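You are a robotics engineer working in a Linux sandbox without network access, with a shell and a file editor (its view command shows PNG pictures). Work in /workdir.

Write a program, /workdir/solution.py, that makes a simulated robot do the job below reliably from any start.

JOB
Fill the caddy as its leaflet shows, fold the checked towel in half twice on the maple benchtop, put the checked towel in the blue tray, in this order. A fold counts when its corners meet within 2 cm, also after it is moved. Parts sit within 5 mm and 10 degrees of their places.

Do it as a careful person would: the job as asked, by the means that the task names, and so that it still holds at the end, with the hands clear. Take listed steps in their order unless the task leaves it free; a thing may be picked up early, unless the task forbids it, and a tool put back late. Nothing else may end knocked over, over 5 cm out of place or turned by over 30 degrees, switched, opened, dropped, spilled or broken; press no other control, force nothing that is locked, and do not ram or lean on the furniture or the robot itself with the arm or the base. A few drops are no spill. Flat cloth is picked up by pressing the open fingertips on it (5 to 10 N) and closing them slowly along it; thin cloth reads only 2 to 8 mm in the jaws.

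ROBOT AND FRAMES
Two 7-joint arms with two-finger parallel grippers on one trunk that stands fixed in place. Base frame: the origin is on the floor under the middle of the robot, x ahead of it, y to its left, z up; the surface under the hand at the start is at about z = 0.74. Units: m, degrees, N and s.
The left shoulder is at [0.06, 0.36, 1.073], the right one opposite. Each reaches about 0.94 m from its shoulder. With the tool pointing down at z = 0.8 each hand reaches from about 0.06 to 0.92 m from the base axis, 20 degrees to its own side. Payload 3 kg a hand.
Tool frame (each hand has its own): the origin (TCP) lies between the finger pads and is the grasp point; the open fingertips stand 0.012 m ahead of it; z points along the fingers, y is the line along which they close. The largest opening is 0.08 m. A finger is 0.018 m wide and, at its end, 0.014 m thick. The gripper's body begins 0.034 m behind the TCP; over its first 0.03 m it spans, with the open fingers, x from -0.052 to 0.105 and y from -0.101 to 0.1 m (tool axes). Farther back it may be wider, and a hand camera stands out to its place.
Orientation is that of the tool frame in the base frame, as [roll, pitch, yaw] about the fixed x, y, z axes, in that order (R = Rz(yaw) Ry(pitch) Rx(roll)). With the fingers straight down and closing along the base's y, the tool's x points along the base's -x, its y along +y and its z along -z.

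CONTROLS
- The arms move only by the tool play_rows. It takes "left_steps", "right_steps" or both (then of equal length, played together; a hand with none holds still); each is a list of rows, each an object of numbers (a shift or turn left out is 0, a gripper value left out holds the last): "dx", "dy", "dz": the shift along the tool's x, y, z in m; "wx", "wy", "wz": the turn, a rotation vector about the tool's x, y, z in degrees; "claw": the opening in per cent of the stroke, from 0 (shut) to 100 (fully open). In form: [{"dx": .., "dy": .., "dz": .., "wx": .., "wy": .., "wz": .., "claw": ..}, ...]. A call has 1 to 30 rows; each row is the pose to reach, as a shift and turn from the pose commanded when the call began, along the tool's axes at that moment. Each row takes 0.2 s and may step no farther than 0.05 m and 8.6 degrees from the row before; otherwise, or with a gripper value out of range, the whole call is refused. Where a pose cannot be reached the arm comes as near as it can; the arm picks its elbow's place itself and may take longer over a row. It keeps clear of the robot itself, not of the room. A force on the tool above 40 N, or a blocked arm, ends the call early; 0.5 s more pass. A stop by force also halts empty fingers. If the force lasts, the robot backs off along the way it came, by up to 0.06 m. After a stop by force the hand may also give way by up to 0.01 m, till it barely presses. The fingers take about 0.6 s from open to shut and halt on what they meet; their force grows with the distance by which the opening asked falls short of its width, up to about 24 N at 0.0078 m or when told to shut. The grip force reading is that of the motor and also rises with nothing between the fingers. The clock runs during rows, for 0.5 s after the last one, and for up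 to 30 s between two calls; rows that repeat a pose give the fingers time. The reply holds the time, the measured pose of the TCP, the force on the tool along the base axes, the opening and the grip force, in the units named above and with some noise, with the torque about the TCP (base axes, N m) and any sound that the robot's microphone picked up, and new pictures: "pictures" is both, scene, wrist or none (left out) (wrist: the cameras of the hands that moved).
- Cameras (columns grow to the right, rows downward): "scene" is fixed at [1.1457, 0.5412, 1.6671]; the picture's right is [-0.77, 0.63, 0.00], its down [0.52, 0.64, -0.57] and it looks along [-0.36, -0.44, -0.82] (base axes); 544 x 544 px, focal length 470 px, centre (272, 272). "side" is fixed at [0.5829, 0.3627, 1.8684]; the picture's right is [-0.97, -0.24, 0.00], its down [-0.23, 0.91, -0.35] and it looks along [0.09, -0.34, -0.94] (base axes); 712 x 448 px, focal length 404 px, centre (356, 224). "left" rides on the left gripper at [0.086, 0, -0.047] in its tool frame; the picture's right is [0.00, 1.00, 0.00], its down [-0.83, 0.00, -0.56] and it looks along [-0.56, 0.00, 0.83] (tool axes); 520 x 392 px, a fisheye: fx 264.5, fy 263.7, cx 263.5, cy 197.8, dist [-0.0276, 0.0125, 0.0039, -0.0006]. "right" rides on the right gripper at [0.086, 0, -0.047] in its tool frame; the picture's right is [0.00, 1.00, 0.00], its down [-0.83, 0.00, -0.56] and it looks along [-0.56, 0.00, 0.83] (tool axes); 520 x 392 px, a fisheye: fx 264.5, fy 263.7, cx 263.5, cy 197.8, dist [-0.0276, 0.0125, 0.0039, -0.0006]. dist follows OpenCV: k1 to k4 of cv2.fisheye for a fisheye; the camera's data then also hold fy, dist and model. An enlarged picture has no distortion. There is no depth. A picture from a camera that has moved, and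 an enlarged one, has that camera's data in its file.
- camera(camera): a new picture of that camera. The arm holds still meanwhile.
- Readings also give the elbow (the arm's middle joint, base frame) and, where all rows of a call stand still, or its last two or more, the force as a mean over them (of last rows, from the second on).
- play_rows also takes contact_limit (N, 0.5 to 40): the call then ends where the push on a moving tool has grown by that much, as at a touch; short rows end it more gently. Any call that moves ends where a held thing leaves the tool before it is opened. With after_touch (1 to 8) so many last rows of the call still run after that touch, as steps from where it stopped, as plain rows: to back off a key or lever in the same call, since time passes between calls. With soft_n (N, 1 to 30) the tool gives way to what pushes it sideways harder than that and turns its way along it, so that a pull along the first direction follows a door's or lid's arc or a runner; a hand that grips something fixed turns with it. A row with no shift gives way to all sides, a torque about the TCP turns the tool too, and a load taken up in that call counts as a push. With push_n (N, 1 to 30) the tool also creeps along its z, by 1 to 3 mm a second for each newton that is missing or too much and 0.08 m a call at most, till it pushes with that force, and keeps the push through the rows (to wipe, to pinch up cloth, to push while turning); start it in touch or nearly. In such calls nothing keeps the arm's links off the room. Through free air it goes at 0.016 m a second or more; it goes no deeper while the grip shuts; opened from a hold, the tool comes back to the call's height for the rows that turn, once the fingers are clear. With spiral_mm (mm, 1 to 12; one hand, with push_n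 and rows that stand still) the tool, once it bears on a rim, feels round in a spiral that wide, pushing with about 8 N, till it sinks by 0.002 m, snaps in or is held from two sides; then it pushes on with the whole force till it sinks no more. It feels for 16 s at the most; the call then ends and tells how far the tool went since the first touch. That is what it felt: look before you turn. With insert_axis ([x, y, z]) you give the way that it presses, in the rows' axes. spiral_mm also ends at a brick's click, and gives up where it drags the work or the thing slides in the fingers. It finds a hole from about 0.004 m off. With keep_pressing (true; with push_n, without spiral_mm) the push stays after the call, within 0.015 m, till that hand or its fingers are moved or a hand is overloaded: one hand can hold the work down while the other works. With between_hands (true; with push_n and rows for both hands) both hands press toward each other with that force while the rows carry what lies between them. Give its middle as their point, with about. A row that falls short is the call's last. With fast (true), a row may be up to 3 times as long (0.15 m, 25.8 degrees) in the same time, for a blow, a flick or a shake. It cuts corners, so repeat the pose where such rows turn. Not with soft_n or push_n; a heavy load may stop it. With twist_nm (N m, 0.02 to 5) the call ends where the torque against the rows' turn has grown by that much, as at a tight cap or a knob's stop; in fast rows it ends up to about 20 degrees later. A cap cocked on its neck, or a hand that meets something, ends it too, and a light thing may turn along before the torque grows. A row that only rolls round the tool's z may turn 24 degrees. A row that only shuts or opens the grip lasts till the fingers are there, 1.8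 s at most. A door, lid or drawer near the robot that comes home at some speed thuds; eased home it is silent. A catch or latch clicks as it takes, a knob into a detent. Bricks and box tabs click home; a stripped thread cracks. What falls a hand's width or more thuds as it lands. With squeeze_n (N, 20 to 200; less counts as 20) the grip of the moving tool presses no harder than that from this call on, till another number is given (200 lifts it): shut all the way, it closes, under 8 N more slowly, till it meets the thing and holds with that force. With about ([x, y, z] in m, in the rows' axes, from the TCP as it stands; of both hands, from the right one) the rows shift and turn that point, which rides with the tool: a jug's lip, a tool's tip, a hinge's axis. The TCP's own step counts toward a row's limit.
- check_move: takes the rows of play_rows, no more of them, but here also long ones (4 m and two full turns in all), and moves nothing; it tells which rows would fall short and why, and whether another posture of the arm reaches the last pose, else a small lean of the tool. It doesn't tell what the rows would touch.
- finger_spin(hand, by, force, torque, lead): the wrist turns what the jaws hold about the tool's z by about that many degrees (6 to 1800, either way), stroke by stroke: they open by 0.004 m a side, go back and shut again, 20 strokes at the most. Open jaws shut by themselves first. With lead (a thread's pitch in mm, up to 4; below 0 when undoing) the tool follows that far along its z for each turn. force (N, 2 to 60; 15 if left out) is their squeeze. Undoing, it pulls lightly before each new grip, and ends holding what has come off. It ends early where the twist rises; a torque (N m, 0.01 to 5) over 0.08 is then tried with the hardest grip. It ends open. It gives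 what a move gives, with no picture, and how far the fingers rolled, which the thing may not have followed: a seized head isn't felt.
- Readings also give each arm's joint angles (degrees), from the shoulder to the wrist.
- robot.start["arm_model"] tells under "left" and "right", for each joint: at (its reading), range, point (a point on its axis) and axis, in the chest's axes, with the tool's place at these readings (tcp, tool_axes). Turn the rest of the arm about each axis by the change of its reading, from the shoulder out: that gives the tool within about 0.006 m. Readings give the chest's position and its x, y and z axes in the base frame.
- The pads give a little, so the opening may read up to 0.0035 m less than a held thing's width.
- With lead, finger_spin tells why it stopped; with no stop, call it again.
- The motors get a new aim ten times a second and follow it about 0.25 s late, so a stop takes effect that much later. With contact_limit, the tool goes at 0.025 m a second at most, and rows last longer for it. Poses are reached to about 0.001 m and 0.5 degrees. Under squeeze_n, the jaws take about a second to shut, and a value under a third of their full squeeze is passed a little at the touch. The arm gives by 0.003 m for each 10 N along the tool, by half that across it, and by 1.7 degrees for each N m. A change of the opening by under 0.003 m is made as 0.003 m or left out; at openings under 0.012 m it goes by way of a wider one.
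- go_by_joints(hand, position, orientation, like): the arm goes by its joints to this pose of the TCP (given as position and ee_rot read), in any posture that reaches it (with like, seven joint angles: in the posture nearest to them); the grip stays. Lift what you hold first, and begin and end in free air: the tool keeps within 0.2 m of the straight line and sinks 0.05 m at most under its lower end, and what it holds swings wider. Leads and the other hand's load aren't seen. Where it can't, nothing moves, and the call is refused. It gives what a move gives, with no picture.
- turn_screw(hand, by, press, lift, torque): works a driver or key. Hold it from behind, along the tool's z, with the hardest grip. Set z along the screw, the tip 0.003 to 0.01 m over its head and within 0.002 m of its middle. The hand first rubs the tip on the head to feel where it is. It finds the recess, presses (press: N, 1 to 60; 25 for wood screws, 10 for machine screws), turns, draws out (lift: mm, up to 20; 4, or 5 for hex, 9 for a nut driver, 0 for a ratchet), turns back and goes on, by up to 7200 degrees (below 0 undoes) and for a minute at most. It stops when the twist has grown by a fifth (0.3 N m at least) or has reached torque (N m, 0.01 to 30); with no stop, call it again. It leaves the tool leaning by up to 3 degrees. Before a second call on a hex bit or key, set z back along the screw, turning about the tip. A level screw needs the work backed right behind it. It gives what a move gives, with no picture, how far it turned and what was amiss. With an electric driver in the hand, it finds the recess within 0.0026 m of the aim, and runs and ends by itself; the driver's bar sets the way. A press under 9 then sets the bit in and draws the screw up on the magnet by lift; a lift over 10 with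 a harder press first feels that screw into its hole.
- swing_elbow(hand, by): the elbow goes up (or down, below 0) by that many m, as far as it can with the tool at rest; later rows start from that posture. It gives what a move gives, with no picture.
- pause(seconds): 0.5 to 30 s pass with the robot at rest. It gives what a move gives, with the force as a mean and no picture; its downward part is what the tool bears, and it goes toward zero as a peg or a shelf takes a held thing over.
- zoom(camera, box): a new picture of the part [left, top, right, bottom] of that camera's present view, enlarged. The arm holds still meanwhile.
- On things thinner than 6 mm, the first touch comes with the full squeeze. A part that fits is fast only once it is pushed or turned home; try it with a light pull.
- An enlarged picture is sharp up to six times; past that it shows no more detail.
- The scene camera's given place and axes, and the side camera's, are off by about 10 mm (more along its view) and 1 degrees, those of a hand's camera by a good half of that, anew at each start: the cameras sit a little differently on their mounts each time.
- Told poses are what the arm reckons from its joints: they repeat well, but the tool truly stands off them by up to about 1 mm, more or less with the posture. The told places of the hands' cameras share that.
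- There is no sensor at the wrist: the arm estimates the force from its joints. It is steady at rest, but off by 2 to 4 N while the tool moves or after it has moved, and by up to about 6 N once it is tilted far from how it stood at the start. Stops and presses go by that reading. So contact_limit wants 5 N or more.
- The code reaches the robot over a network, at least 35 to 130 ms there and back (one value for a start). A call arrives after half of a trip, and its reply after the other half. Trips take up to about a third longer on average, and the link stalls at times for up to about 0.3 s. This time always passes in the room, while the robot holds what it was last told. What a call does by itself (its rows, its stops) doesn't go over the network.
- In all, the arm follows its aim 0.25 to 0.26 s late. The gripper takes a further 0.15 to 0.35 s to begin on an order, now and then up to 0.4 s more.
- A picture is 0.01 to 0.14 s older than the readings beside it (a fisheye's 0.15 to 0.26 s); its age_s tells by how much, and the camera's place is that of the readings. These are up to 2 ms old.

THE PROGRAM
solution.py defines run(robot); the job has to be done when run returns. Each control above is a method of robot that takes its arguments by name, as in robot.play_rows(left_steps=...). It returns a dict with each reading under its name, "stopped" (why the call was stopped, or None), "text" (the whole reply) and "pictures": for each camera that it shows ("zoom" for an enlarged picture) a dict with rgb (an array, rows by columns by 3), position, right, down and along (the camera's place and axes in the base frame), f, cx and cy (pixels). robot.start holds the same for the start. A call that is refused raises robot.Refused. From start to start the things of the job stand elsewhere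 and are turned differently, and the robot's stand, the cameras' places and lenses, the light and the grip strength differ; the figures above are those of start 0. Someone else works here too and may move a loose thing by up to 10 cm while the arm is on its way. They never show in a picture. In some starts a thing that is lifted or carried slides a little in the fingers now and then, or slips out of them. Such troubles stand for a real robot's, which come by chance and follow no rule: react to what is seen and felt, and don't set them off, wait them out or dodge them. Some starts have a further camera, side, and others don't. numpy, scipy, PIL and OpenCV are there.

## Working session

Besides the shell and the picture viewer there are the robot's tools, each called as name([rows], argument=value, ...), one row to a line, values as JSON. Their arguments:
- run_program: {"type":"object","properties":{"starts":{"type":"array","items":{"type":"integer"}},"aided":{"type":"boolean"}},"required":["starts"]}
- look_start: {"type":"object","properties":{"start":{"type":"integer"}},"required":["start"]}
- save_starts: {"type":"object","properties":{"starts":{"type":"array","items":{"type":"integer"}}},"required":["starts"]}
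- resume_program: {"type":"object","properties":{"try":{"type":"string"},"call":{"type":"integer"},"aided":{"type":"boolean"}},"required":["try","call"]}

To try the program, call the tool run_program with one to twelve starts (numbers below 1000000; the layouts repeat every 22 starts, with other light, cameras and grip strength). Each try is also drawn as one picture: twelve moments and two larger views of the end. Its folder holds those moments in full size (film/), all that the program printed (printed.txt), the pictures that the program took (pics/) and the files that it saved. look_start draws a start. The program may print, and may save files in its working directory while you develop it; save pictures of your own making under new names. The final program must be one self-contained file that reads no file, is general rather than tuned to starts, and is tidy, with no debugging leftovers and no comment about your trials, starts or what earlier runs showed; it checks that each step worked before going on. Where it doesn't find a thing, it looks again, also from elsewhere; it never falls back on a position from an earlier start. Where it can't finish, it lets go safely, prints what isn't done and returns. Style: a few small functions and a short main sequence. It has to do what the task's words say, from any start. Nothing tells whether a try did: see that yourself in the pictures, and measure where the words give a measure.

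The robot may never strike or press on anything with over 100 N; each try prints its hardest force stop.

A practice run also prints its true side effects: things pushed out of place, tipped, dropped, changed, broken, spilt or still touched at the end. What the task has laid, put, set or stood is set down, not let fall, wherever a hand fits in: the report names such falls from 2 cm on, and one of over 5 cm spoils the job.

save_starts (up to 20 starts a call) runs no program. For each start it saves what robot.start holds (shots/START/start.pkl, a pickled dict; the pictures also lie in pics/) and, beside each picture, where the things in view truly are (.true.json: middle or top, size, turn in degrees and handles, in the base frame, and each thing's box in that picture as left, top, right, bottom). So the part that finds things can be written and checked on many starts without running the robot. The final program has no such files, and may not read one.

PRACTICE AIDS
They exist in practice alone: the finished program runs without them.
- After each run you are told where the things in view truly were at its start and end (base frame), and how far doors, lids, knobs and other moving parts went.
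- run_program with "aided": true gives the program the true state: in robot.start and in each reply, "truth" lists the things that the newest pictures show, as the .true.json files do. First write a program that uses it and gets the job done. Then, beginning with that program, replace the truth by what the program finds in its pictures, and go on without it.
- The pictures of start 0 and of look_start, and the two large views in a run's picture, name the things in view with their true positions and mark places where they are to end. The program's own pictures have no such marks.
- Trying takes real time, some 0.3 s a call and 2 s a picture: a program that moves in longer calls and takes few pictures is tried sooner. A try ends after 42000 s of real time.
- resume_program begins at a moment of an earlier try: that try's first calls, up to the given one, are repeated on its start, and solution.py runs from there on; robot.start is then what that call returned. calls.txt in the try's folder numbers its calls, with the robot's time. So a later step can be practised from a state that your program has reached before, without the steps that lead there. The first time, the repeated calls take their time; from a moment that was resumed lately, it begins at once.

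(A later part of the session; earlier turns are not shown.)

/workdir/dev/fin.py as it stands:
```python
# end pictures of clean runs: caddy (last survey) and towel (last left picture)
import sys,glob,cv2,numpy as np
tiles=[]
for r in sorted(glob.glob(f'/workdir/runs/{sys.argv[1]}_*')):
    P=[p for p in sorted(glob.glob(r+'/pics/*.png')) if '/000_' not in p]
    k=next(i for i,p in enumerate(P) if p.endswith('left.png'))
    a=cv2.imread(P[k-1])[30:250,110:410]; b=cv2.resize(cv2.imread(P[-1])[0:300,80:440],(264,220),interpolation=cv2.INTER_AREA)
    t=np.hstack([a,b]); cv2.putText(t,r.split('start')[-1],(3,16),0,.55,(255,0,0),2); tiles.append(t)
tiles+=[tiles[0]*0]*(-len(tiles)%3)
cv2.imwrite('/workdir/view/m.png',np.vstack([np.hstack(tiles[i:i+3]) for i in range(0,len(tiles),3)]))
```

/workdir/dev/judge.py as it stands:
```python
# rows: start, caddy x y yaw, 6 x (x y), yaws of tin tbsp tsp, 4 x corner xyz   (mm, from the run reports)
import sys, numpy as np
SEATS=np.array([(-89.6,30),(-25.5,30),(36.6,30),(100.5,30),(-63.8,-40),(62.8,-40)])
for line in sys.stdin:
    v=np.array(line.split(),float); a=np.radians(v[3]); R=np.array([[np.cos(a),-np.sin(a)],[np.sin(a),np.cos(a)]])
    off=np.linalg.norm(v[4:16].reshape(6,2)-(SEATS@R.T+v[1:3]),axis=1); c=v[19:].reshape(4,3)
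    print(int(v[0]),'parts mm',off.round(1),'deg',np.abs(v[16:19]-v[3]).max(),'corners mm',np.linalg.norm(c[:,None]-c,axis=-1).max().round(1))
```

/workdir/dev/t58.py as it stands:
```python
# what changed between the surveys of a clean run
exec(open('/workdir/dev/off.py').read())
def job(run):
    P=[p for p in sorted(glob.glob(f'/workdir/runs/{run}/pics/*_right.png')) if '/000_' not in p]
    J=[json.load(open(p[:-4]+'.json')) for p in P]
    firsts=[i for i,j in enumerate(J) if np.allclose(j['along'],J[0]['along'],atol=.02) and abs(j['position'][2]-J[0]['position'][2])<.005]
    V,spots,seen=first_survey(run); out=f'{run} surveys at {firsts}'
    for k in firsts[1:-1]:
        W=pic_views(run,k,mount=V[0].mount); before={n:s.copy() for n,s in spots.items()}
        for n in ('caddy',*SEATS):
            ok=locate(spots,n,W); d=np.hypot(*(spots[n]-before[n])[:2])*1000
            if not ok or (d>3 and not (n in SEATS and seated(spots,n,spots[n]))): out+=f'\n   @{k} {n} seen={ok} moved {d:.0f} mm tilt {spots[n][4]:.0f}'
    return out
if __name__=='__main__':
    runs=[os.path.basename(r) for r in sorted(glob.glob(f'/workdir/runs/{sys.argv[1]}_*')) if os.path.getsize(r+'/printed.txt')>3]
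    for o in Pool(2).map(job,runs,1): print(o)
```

run_program(starts=[4411,4412,4413,4414,4415,4416,4417,4418,4419,4420,4421])

```text
start 4411: the program ran to its end; ended at 489 s after 222 calls; force stops 0; side effects: none; picture: runs/107_start4411/film.png
truly, at the start (base frame, m): seasoning caddy middle [0.851, -0.29, 0.753], turned -82.0 degrees; wholegrain mustard pot middle [0.716, -0.292, 0.778], turned -85.0 degrees; cayenne tin middle [0.715, -0.135, 0.779], turned -92.0 degrees; cornstarch shaker middle [0.725, -0.39, 0.783], turned -87.0 degrees; small salt shaker middle [0.693, -0.226, 0.774], turned -78.0 degrees; tablespoon scoop middle [0.636, -0.346, 0.75], turned -68.0 degrees; teaspoon scoop middle [0.647, -0.14, 0.748], turned -118.0 degrees; checked towel middle [0.767, 0.066, 0.745], its own corners [[0.588, 0.21, 0.744], [0.809, 0.107, 0.763], [0.916, -0.11, 0.741], [0.9, 0.207, 0.741]], 65% lying open; maple benchtop top [0.93, 0.0, 0.74], turned -90.0 degrees; linen tray top [0.792, 0.397, 0.744], turned -76.0 degrees; blue tray middle [0.792, 0.397, 0.75], turned -76.0 degrees
truly, at the end (base frame, m): seasoning caddy middle [0.852, -0.29, 0.753], turned -82.0 degrees; wholegrain mustard pot middle [0.869, -0.196, 0.784], turned -77.0 degrees; cayenne tin middle [0.876, -0.26, 0.785], turned -82.0 degrees; cornstarch shaker middle [0.887, -0.322, 0.789], turned -90.0 degrees; small salt shaker middle [0.895, -0.384, 0.78], turned -80.0 degrees; tablespoon scoop middle [0.803, -0.231, 0.756], turned -83.0 degrees; teaspoon scoop middle [0.82, -0.358, 0.754], turned -81.0 degrees; checked towel middle [0.783, 0.394, 0.748], its own corners [[0.673, 0.45, 0.749], [0.681, 0.445, 0.748], [0.681, 0.447, 0.746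], [0.681, 0.441, 0.745]], 27% lying open; maple benchtop top [0.93, 0.0, 0.74], turned -90.0 degrees; linen tray top [0.791, 0.396, 0.744], turned -76.0 degrees; blue tray middle [0.791, 0.396, 0.75], turned -76.0 degrees

start 4412: the program ran to its end; ended at 531 s after 236 calls; force stops 0; side effects: none; picture: runs/107_start4412/film.png
truly, at the start (base frame, m): seasoning caddy middle [0.841, -0.286, 0.753], turned -84.0 degrees; wholegrain mustard pot middle [0.705, -0.287, 0.778], turned -95.0 degrees; cayenne tin middle [0.663, -0.083, 0.779], turned -65.0 degrees; cornstarch shaker middle [0.688, -0.367, 0.783], turned -100.0 degrees; small salt shaker middle [0.695, -0.195, 0.774], turned -77.0 degrees; tablespoon scoop middle [0.575, -0.206, 0.75], turned -90.0 degrees; teaspoon scoop middle [0.591, -0.087, 0.748], turned -116.0 degrees; checked towel middle [0.767, 0.067, 0.745], its own corners [[0.588, 0.21, 0.744], [0.809, 0.107, 0.763], [0.916, -0.11, 0.741], [0.9, 0.208, 0.741]], 65% lying open; maple benchtop top [0.93, 0.0, 0.74], turned -90.0 degrees; linen tray top [0.806, 0.406, 0.744], turned -85.0 degrees; blue tray middle [0.806, 0.406, 0.75], turned -85.0 degrees
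truly, at the end (base frame, m): seasoning caddy middle [0.841, -0.286, 0.753], turned -84.0 degrees; wholegrain mustard pot middle [0.864, -0.193, 0.784], turned -109.0 degrees; cayenne tin middle [0.868, -0.258, 0.785], turned -84.0 degrees; cornstarch shaker middle [0.875, -0.32, 0.789], turned -103.0 degrees; small salt shaker middle [0.881, -0.383, 0.78], turned -82.0 degrees; tablespoon scoop middle [0.796, -0.225, 0.756], turned -85.0 degrees; teaspoon scoop middle [0.808, -0.352, 0.754], turned -84.0 degrees; checked towel middle [0.794, 0.412, 0.748], its own corners [[0.69, 0.473, 0.751], [0.696, 0.47, 0.749], [0.698, 0.476, 0.746], [0.699, 0.468, 0.745]], 27% lying open; maple benchtop top [0.93, 0.0, 0.74], turned -90.0 degrees; linen tray top [0.805, 0.406, 0.744], turned -85.0 degrees; blue tray middle [0.805, 0.406, 0.75], turned -85.0 degrees
Looking again: the cornstarch shaker is not where it should be.

start 4413: the program ran to its end; ended at 496 s after 223 calls; force stops 0; side effects: none; picture: runs/107_start4413/film.png
truly, at the start (base frame, m): seasoning caddy middle [0.856, -0.33, 0.753], turned -80.0 degrees; wholegrain mustard pot middle [0.705, -0.271, 0.778], turned -86.0 degrees; cayenne tin middle [0.734, -0.077, 0.779], turned -49.0 degrees; cornstarch shaker middle [0.714, -0.38, 0.783], turned -105.0 degrees; small salt shaker middle [0.778, -0.148, 0.774], turned -81.0 degrees; tablespoon scoop middle [0.579, -0.263, 0.75], turned -90.0 degrees; teaspoon scoop middle [0.623, -0.088, 0.748], turned -61.0 degrees; checked towel middle [0.767, 0.066, 0.745], its own corners [[0.588, 0.21, 0.744], [0.809, 0.107, 0.763], [0.916, -0.11, 0.741], [0.9, 0.207, 0.741]], 65% lying open; maple benchtop top [0.93, 0.0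, 0.74], turned -90.0 degrees; linen tray top [0.725, 0.405, 0.744], turned -101.0 degrees; blue tray middle [0.725, 0.405, 0.75], turned -101.0 degrees
truly, at the end (base frame, m): seasoning caddy middle [0.857, -0.33, 0.753], turned -81.0 degrees; wholegrain mustard pot middle [0.873, -0.236, 0.784], turned -86.0 degrees; cayenne tin middle [0.882, -0.301, 0.785], turned -81.0 degrees; cornstarch shaker middle [0.892, -0.362, 0.789], turned -106.0 degrees; small salt shaker middle [0.903, -0.424, 0.78], turned -64.0 degrees; tablespoon scoop middle [0.808, -0.273, 0.756], turned -81.0 degrees; teaspoon scoop middle [0.829, -0.398, 0.754], turned -80.0 degrees; checked towel middle [0.718, 0.41, 0.75], its own corners [[0.645, 0.506, 0.749], [0.65, 0.501, 0.748], [0.65, 0.502, 0.746], [0.647, 0.496, 0.745]], 26% lying open; maple benchtop top [0.93, 0.0, 0.74], turned -90.0 degrees; linen tray top [0.725, 0.405, 0.744], turned -101.0 degrees; blue tray middle [0.725, 0.405, 0.75], turned -101.0 degrees

start 4414: the program ran to its end; ended at 546 s after 241 calls; force stops 0; side effects: none; picture: runs/107_start4414/film.png
truly, at the start (base frame, m): seasoning caddy middle [0.848, -0.338, 0.753], turned -78.0 degrees; wholegrain mustard pot middle [0.697, -0.274, 0.778], turned -86.0 degrees; cayenne tin middle [0.713, -0.119, 0.779], turned -90.0 degrees; cornstarch shaker middle [0.709, -0.364, 0.783], turned -97.0 degrees; small salt shaker middle [0.71, -0.21, 0.774], turned -83.0 degrees; tablespoon scoop middle [0.625, -0.319, 0.75], turned -101.0 degrees; teaspoon scoop middle [0.601, -0.089, 0.748], turned -121.0 degrees; checked towel middle [0.767, 0.066, 0.745], its own corners [[0.588, 0.21, 0.744], [0.809, 0.107, 0.763],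 [0.916, -0.11, 0.741], [0.9, 0.207, 0.741]], 65% lying open; maple benchtop top [0.93, 0.0, 0.74], turned -90.0 degrees; linen tray top [0.738, 0.392, 0.744], turned -99.0 degrees; blue tray middle [0.738, 0.392, 0.75], turned -99.0 degrees
truly, at the end (base frame, m): seasoning caddy middle [0.848, -0.338, 0.753], turned -78.0 degrees; wholegrain mustard pot middle [0.859, -0.244, 0.784], turned -83.0 degrees; cayenne tin middle [0.872, -0.308, 0.785], turned -78.0 degrees; cornstarch shaker middle [0.886, -0.367, 0.789], turned -95.0 degrees; small salt shaker middle [0.899, -0.429, 0.78], turned -80.0 degrees; tablespoon scoop middle [0.797, -0.284, 0.756], turned -79.0 degrees; teaspoon scoop middle [0.823, -0.407, 0.754], turned -77.0 degrees; checked towel middle [0.731, 0.394, 0.748], its own corners [[0.65, 0.486, 0.749], [0.655, 0.48, 0.748], [0.658, 0.483, 0.747], [0.654, 0.476, 0.745]], 27% lying open; maple benchtop top [0.93, 0.0, 0.74], turned -90.0 degrees; linen tray top [0.737, 0.392, 0.744], turned -99.0 degrees; blue tray middle [0.737, 0.392, 0.75], turned -99.0 degrees
Looking again: the tablespoon is not where it should be.

start 4415: the program ran to its end; ended at 561 s after 251 calls; force stops 0; side effects: none; picture: runs/107_start4415/film.png
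truly, at the start (base frame, m): seasoning caddy middle [0.836, -0.263, 0.753], turned -86.0 degrees; wholegrain mustard pot middle [0.709, -0.299, 0.778], turned -79.0 degrees; cayenne tin middle [0.7, -0.066, 0.779], turned -85.0 degrees; cornstarch shaker middle [0.793, -0.466, 0.783], turned -64.0 degrees; small salt shaker middle [0.681, -0.205, 0.774], turned -93.0 degrees; tablespoon scoop middle [0.623, -0.301, 0.75], turned -79.0 degrees; teaspoon scoop middle [0.586, -0.068, 0.748], turned -112.0 degrees; checked towel middle [0.767, 0.067, 0.745], its own corners [[0.588, 0.21, 0.744], [0.809, 0.107, 0.763], [0.916, -0.11, 0.741], [0.9, 0.208, 0.741]], 65% lying open; maple benchtop top [0.93, 0.0, 0.74], turned -90.0 degrees; linen tray top [0.839, 0.357, 0.744], turned -95.0 degrees; blue tray middle [0.839, 0.357, 0.75], turned -95.0 degrees
truly, at the end (base frame, m): seasoning caddy middle [0.836, -0.263, 0.753], turned -86.0 degrees; wholegrain mustard pot middle [0.859, -0.171, 0.784], turned -74.0 degrees; cayenne tin middle [0.864, -0.236, 0.785], turned -85.0 degrees; cornstarch shaker middle [0.869, -0.298, 0.789], turned -69.0 degrees; small salt shaker middle [0.873, -0.361, 0.78], turned -89.0 degrees; tablespoon scoop middle [0.793, -0.202, 0.756], turned -86.0 degrees; teaspoon scoop middle [0.801, -0.329, 0.754], turned -85.0 degrees; checked towel middle [0.829, 0.364, 0.751], its own corners [[0.738, 0.445, 0.749], [0.742, 0.442, 0.748], [0.743, 0.444, 0.746], [0.752, 0.438, 0.745]], 26% lying open; maple benchtop top [0.93, 0.0, 0.74], turned -90.0 degrees; linen tray top [0.839, 0.357, 0.744], turned -95.0 degrees
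Looking again: the mustard pot is not where it should be.

start 4416: the program ran to its end; ended at 489 s after 222 calls; force stops 0; side effects: none; picture: runs/107_start4416/film.png
truly, at the start (base frame, m): seasoning caddy middle [0.857, -0.326, 0.753], turned -75.0 degrees; wholegrain mustard pot middle [0.697, -0.275, 0.778], turned -86.0 degrees; cayenne tin middle [0.673, -0.079, 0.779], turned -98.0 degrees; cornstarch shaker middle [0.681, -0.409, 0.783], turned -89.0 degrees; small salt shaker middle [0.714, -0.198, 0.774], turned -81.0 degrees; tablespoon scoop middle [0.58, -0.286, 0.75], turned -93.0 degrees; teaspoon scoop middle [0.587, -0.128, 0.748], turned -72.0 degrees; checked towel middle [0.767, 0.067, 0.745], its own corners [[0.588, 0.21, 0.744], [0.809, 0.107, 0.763], [0.916, -0.11, 0.741], [0.9, 0.208, 0.741]], 65% lying open; maple benchtop top [0.93, 0.0, 0.74], turned -90.0 degrees; linen tray top [0.806, 0.4, 0.744], turned -111.0 degrees; blue tray middle [0.806, 0.4, 0.75], turned -111.0 degrees
truly, at the end (base frame, m): seasoning caddy middle [0.857, -0.326, 0.753], turned -75.0 degrees; wholegrain mustard pot middle [0.863, -0.231, 0.784], turned -84.0 degrees; cayenne tin middle [0.878, -0.292, 0.785], turned -74.0 degrees; cornstarch shaker middle [0.895, -0.354, 0.789], turned -93.0 degrees; small salt shaker middle [0.913, -0.413, 0.78], turned -88.0 degrees; tablespoon scoop middle [0.802, -0.275, 0.756], turned -76.0 degrees; teaspoon scoop middle [0.835, -0.398, 0.754], turned -74.0 degrees; checked towel middle [0.804, 0.404, 0.748], its own corners [[0.74, 0.506, 0.751], [0.742, 0.5, 0.749], [0.746, 0.504, 0.747], [0.741, 0.498, 0.745]], 26% lying open; maple benchtop top [0.93, 0.0, 0.74],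 turned -90.0 degrees; linen tray top [0.805, 0.4, 0.744], turned -111.0 degrees; blue tray middle [0.805, 0.4, 0.75], turned -111.0 degrees

start 4417: the program ran to its end; ended at 529 s after 251 calls; force stops 0; side effects: none; picture: runs/107_start4417/film.png
truly, at the start (base frame, m): seasoning caddy middle [0.849, -0.325, 0.753], turned -85.0 degrees; wholegrain mustard pot middle [0.707, -0.275, 0.778], turned -101.0 degrees; cayenne tin middle [0.68, -0.091, 0.779], turned -66.0 degrees; cornstarch shaker middle [0.707, -0.419, 0.783], turned -72.0 degrees; small salt shaker middle [0.735, -0.193, 0.774], turned -88.0 degrees; tablespoon scoop middle [0.6, -0.321, 0.75], turned -55.0 degrees; teaspoon scoop middle [0.601, -0.141, 0.748], turned -76.0 degrees; checked towel middle [0.767, 0.066, 0.745], its own corners [[0.588, 0.21, 0.744], [0.809, 0.107, 0.763], [0.916, -0.11, 0.741], [0.9, 0.207, 0.741]], 65% lying open; maple benchtop top [0.93, 0.0, 0.74], turned -90.0 degrees; linen tray top [0.843, 0.443, 0.744], turned -116.0 degrees
truly, at the end (base frame, m): seasoning caddy middle [0.849, -0.325, 0.753], turned -85.0 degrees; wholegrain mustard pot middle [0.873, -0.233, 0.784], turned -97.0 degrees; cayenne tin middle [0.877, -0.295, 0.785], turned -85.0 degrees; cornstarch shaker middle [0.883, -0.359, 0.789], turned -80.0 degrees; small salt shaker middle [0.888, -0.421, 0.78], turned -83.0 degrees; tablespoon scoop middle [0.806, -0.265, 0.756], turned -86.0 degrees; teaspoon scoop middle [0.816, -0.391, 0.754], turned -85.0 degrees; checked towel middle [0.837, 0.449, 0.748], its own corners [[0.785, 0.559, 0.75], [0.789, 0.553, 0.749], [0.79, 0.556, 0.746], [0.787, 0.551, 0.745]], 27% lying open; maple benchtop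 top [0.93, 0.0, 0.74], turned -90.0 degrees; linen tray top [0.842, 0.443, 0.744], turned -116.0 degrees; blue tray middle [0.842, 0.443, 0.75], turned -116.0 degrees
Looking again: the cornstarch shaker is not where it should be.

start 4418: the program ran to its end; ended at 512 s after 237 calls; force stops 0; side effects: none; picture: runs/107_start4418/film.png
truly, at the start (base frame, m): seasoning caddy middle [0.827, -0.276, 0.753], turned -92.0 degrees; wholegrain mustard pot middle [0.702, -0.279, 0.778], turned -79.0 degrees; cayenne tin middle [0.708, -0.125, 0.779], turned -59.0 degrees; cornstarch shaker middle [0.707, -0.411, 0.783], turned -99.0 degrees; small salt shaker middle [0.685, -0.211, 0.774], turned -107.0 degrees; tablespoon scoop middle [0.626, -0.278, 0.75], turned -95.0 degrees; teaspoon scoop middle [0.578, -0.042, 0.748], turned -113.0 degrees; checked towel middle [0.767, 0.066, 0.745], its own corners [[0.588, 0.21, 0.744], [0.809, 0.107, 0.763], [0.916, -0.11, 0.741], [0.9, 0.207, 0.741]], 65% lying open; maple benchtop top [0.93, 0.0, 0.74], turned -90.0 degrees; linen tray top [0.824, 0.406, 0.744], turned -82.0 degrees; blue tray middle [0.824, 0.406, 0.75], turned -82.0 degrees
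truly, at the end (base frame, m): seasoning caddy middle [0.828, -0.276, 0.753], turned -92.0 degrees; wholegrain mustard pot middle [0.862, -0.187, 0.784], turned -60.0 degrees; cayenne tin middle [0.858, -0.251, 0.785], turned -92.0 degrees; cornstarch shaker middle [0.857, -0.312, 0.789], turned -100.0 degrees; small salt shaker middle [0.853, -0.377, 0.78], turned -109.0 degrees; tablespoon scoop middle [0.791, -0.211, 0.756], turned -92.0 degrees; teaspoon scoop middle [0.785, -0.337, 0.754], turned -92.0 degrees; checked towel middle [0.806, 0.416, 0.749], its own corners [[0.699, 0.47, 0.75], [0.705, 0.468, 0.748], [0.704, 0.471, 0.747], [0.708, 0.468, 0.745]], 26% lying open; maple benchtop top [0.93, 0.0, 0.74], turned -90.0 degrees; linen tray top [0.822, 0.406, 0.744], turned -82.0 degrees; blue tray middle [0.822, 0.406, 0.75], turned -82.0 degrees

start 4419: the program ran to its end; ended at 517 s after 233 calls; force stops 0; side effects: none; picture: runs/107_start4419/film.png
truly, at the start (base frame, m): seasoning caddy middle [0.85, -0.266, 0.753], turned -93.0 degrees; wholegrain mustard pot middle [0.712, -0.295, 0.778], turned -80.0 degrees; cayenne tin middle [0.715, -0.047, 0.779], turned -79.0 degrees; cornstarch shaker middle [0.774, -0.456, 0.783], turned -119.0 degrees; small salt shaker middle [0.722, -0.211, 0.774], turned -109.0 degrees; tablespoon scoop middle [0.595, -0.321, 0.75], turned -104.0 degrees; teaspoon scoop middle [0.583, -0.145, 0.748], turned -92.0 degrees; checked towel middle [0.767, 0.066, 0.745], its own corners [[0.588, 0.21, 0.744], [0.809, 0.107, 0.763], [0.916, -0.11, 0.741], [0.9, 0.207, 0.741]], 65% lying open; maple benchtop top [0.93, 0.0, 0.74], turned -90.0 degrees; linen tray top [0.731, 0.391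, 0.744], turned -117.0 degrees; blue tray middle [0.731, 0.391, 0.75], turned -117.0 degrees
truly, at the end (base frame, m): seasoning caddy middle [0.85, -0.266, 0.753], turned -93.0 degrees; wholegrain mustard pot middle [0.885, -0.178, 0.784], turned -83.0 degrees; cayenne tin middle [0.882, -0.241, 0.785], turned -94.0 degrees; cornstarch shaker middle [0.878, -0.302, 0.789], turned -122.0 degrees; small salt shaker middle [0.874, -0.368, 0.78], turned -113.0 degrees; tablespoon scoop middle [0.815, -0.2, 0.756], turned -93.0 degrees; teaspoon scoop middle [0.805, -0.326, 0.754], turned -92.0 degrees; checked towel middle [0.726, 0.401, 0.748], its own corners [[0.671, 0.51, 0.75], [0.674, 0.503, 0.748], [0.682, 0.506, 0.746], [0.679, 0.501, 0.745]], 27% lying open; maple benchtop top [0.93, 0.0, 0.74], turned -90.0 degrees; linen tray top [0.731, 0.391, 0.744], turned -117.0 degrees; blue tray middle [0.731, 0.391, 0.75], turned -117.0 degrees

start 4420: the program ran to its end; ended at 607 s after 263 calls; force stops 0; side effects: none; picture: runs/107_start4420/film.png
truly, at the start (base frame, m): seasoning caddy middle [0.846, -0.279, 0.753], turned -103.0 degrees; wholegrain mustard pot middle [0.694, -0.292, 0.778], turned -109.0 degrees; cayenne tin middle [0.693, -0.035, 0.779], turned -69.0 degrees; cornstarch shaker middle [0.697, -0.424, 0.783], turned -87.0 degrees; small salt shaker middle [0.708, -0.211, 0.774], turned -90.0 degrees; tablespoon scoop middle [0.594, -0.325, 0.75], turned -93.0 degrees; teaspoon scoop middle [0.601, -0.104, 0.748], turned -114.0 degrees; checked towel middle [0.767, 0.066, 0.745], its own corners [[0.588, 0.21, 0.744], [0.809, 0.107, 0.763], [0.916, -0.11, 0.741], [0.9, 0.207, 0.741]], 65% lying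 open; maple benchtop top [0.93, 0.0, 0.74], turned -90.0 degrees; linen tray top [0.832, 0.39, 0.744], turned -110.0 degrees; blue tray middle [0.832, 0.39, 0.75], turned -110.0 degrees
truly, at the end (base frame, m): seasoning caddy middle [0.846, -0.279, 0.753], turned -103.0 degrees; wholegrain mustard pot middle [0.896, -0.199, 0.784], turned -104.0 degrees; cayenne tin middle [0.881, -0.261, 0.785], turned -103.0 degrees; cornstarch shaker middle [0.866, -0.321, 0.789], turned -90.0 degrees; small salt shaker middle [0.852, -0.383, 0.78], turned -93.0 degrees; tablespoon scoop middle [0.822, -0.208, 0.756], turned -105.0 degrees; teaspoon scoop middle [0.794, -0.331, 0.754], turned -103.0 degrees; checked towel middle [0.822, 0.397, 0.749], its own corners [[0.764, 0.504, 0.751], [0.766, 0.497, 0.749], [0.767, 0.497, 0.746], [0.764, 0.49, 0.745]], 27% lying open; maple benchtop top [0.93, 0.0, 0.74], turned -90.0 degrees; linen tray top [0.832, 0.39, 0.744], turned -110.0 degrees; blue tray middle [0.832, 0.39, 0.75], turned -110.0 degrees
Looking again: something has slipped out of the jaws.
Looking again: the mustard pot is not where it should be.

start 4421: the program ran to its end; ended at 484 s after 230 calls; force stops 0; side effects: none; picture: runs/107_start4421/film.png
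truly, at the start (base frame, m): seasoning caddy middle [0.855, -0.286, 0.753], turned -109.0 degrees; wholegrain mustard pot middle [0.699, -0.292, 0.778], turned -82.0 degrees; cayenne tin middle [0.721, -0.097, 0.779], turned -70.0 degrees; cornstarch shaker middle [0.67, -0.397, 0.783], turned -105.0 degrees; small salt shaker middle [0.631, -0.078, 0.774], turned -85.0 degrees; tablespoon scoop middle [0.594, -0.344, 0.75], turned -107.0 degrees; teaspoon scoop middle [0.64, -0.155, 0.748], turned -91.0 degrees; checked towel middle [0.767, 0.066, 0.745], its own corners [[0.588, 0.21, 0.744], [0.809, 0.107, 0.763], [0.916, -0.11, 0.741], [0.9, 0.207, 0.741]], 65% lying open; maple benchtop top [0.93, 0.0, 0.74], turned -90.0 degrees; linen tray top [0.832, 0.353, 0.744], turned -80.0 degrees; blue tray middle [0.832, 0.353, 0.75], turned -80.0 degrees
truly, at the end (base frame, m): seasoning caddy middle [0.855, -0.286, 0.753], turned -109.0 degrees; wholegrain mustard pot middle [0.913, -0.211, 0.784], turned -90.0 degrees; cayenne tin middle [0.892, -0.271, 0.785], turned -108.0 degrees; cornstarch shaker middle [0.873, -0.33, 0.789], turned -103.0 degrees; small salt shaker middle [0.852, -0.391, 0.78], turned -83.0 degrees; tablespoon scoop middle [0.839, -0.212, 0.756], turned -110.0 degrees; teaspoon scoop middle [0.797, -0.332, 0.754], turned -108.0 degrees; checked towel middle [0.819, 0.358, 0.749], its own corners [[0.713, 0.41, 0.75], [0.718, 0.407, 0.748], [0.715, 0.413, 0.746], [0.718, 0.408, 0.745]], 26% lying open; maple benchtop top [0.93, 0.0, 0.74], turned -90.0 degrees; linen tray top [0.832, 0.353, 0.744], turned -80.0 degrees; blue tray middle [0.832, 0.353, 0.75], turned -80.0 degrees
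```

```bash
cd /workdir && cmp solution.py dev/clean_106.txt && cmp solution.py runs/107_start4421/solution.py && echo same
python dev/judge.py <<'EOF'
4411 852 -290 -82 869 -196 876 -260 887 -322 895 -384 803 -231 820 -358 -82 -83 -81 673 450 749 681 445 748 681 447 746 681 441 745
4412 841 -286 -84 864 -193 868 -258 875 -320 881 -383 796 -225 808 -352 -84 -85 -84 690 473 751 696 470 749 698 476 746 699 468 745
4413 857 -330 -81 873 -236 882 -301 892 -362 903 -424 808 -273 829 -398 -81 -81 -80 645 506 749 650 501 748 650 502 746 647 496 745
4414 848 -338 -78 859 -244 872 -308 886 -367 899 -429 797 -284 823 -407 -78 -79 -77 650 486 749 655 480 748 658 483 747 654 476 745
4415 836 -263 -86 859 -171 864 -236 869 -298 873 -361 793 -202 801 -329 -85 -86 -85 738 445 749 742 442 748 743 444 746 752 438 745
4416 857 -326 -75 863 -231 878 -292 895 -354 913 -413 802 -275 835 -398 -74 -76 -74 740 506 751 742 500 749 746 504 747 741 498 745
4417 849 -325 -85 873 -233 877 -295 883 -359 888 -421 806 -265 816 -391 -85 -86 -85 785 559 750 789 553 749 790 556 746 787 551 745
4418 828 -276 -92 862 -187 858 -251 857 -312 853 -377 791 -211 785 -337 -92 -92 -92 699 470 750 705 468 748 704 471 747 708 468 745
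4419 850 -266 -93 885 -178 882 -241 878 -302 874 -368 815 -200 805 -326 -94 -93 -92 671 510 750 674 503 748 682 506 746 679 501 745
4420 846 -279 -103 896 -199 881 -261 866 -321 852 -383 822 -208 794 -331 -103 -105 -103 764 504 751 766 497 749 767 497 746 764 490 745
4421 855 -286 -109 913 -211 892 -271 873 -330 852 -391 839 -212 797 -332 -108 -110 -108 713 410 750 718 407 748 715 413 746 718 408 745
EOF
python dev/t58.py 107; python dev/fin.py 107
```

```text
same
4411 parts mm [1.1 2.2 0.2 1.5 1.5 1.2] deg 1.0 corners mm 12.7
4412 parts mm [2.6 0.5 0.8 0.4 2.3 0.7] deg 1.0 corners mm 11.9
4413 parts mm [0.9 1.1 0.6 0.9 0.5 1.7] deg 1.0 corners mm 11.0
4414 parts mm [0.3 1.2 1.2 1.3 1.4 1.3] deg 1.0 corners mm 11.5
4415 parts mm [0.9 0.6 0.8 0.2 1.4 0.8] deg 1.0 corners mm 16.2
4416 parts mm [0.7 2.1 0.6 2.5 0.3 1.1] deg 1.0 corners mm 10.0
4417 parts mm [1.9 2.  0.9 1.5 2.4 1.4] deg 1.0 corners mm 9.6
4418 parts mm [1.  1.  1.7 1.6 0.8 0.9] deg 0.0 corners mm 10.5
4419 parts mm [0.4 1.3 2.1 0.7 1.6 1.9] deg 1.0 corners mm 13.0
4420 parts mm [0.8 0.1 1.1 0.9 0.6 1.1] deg 2.0 corners mm 15.2
4421 parts mm [0.5 0.7 1.6 1.4 1.2 0.4] deg 1.0 corners mm 7.3
107_start4412 surveys at [0, 15, 36]
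   @15 cornstarch shaker seen=True moved 64 mm tilt 0
107_start4414 surveys at [0, 23, 36]
   @23 tablespoon seen=True moved 95 mm tilt 0
107_start4415 surveys at [0, 7, 36]
   @7 mustard pot seen=True moved 86 mm tilt 0
107_start4417 surveys at [0, 15, 36]
   @15 cornstarch shaker seen=True moved 67 mm tilt 0
107_start4420 surveys at [0, 7, 14, 43]
   @14 mustard pot seen=True moved 90 mm tilt 0
```

View /workdir/view/m.png

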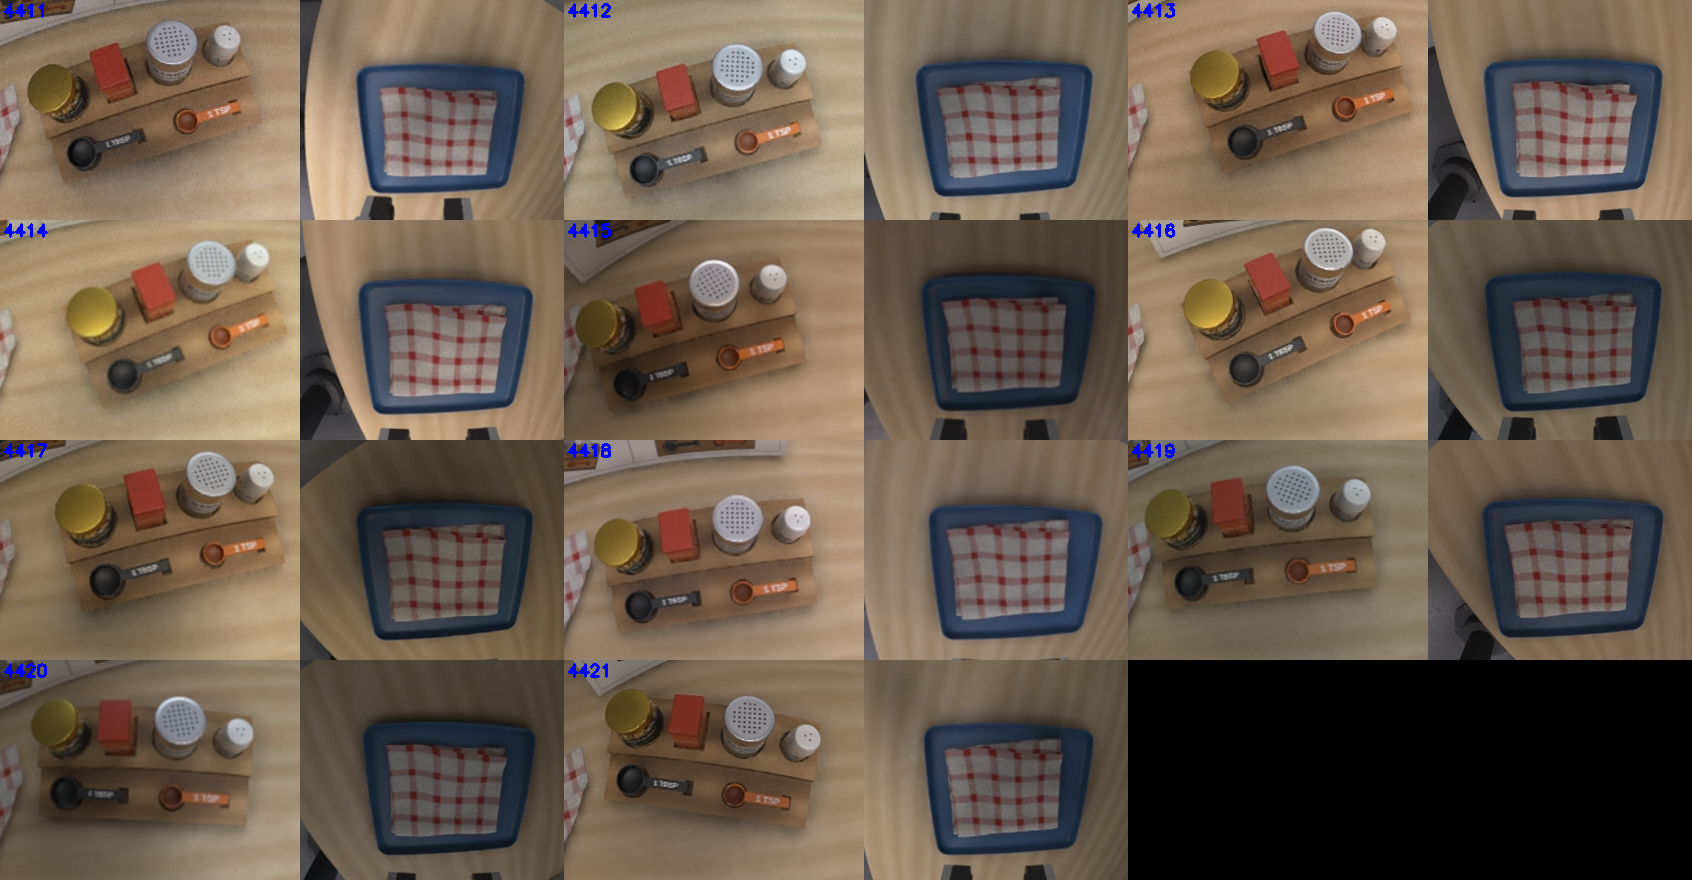

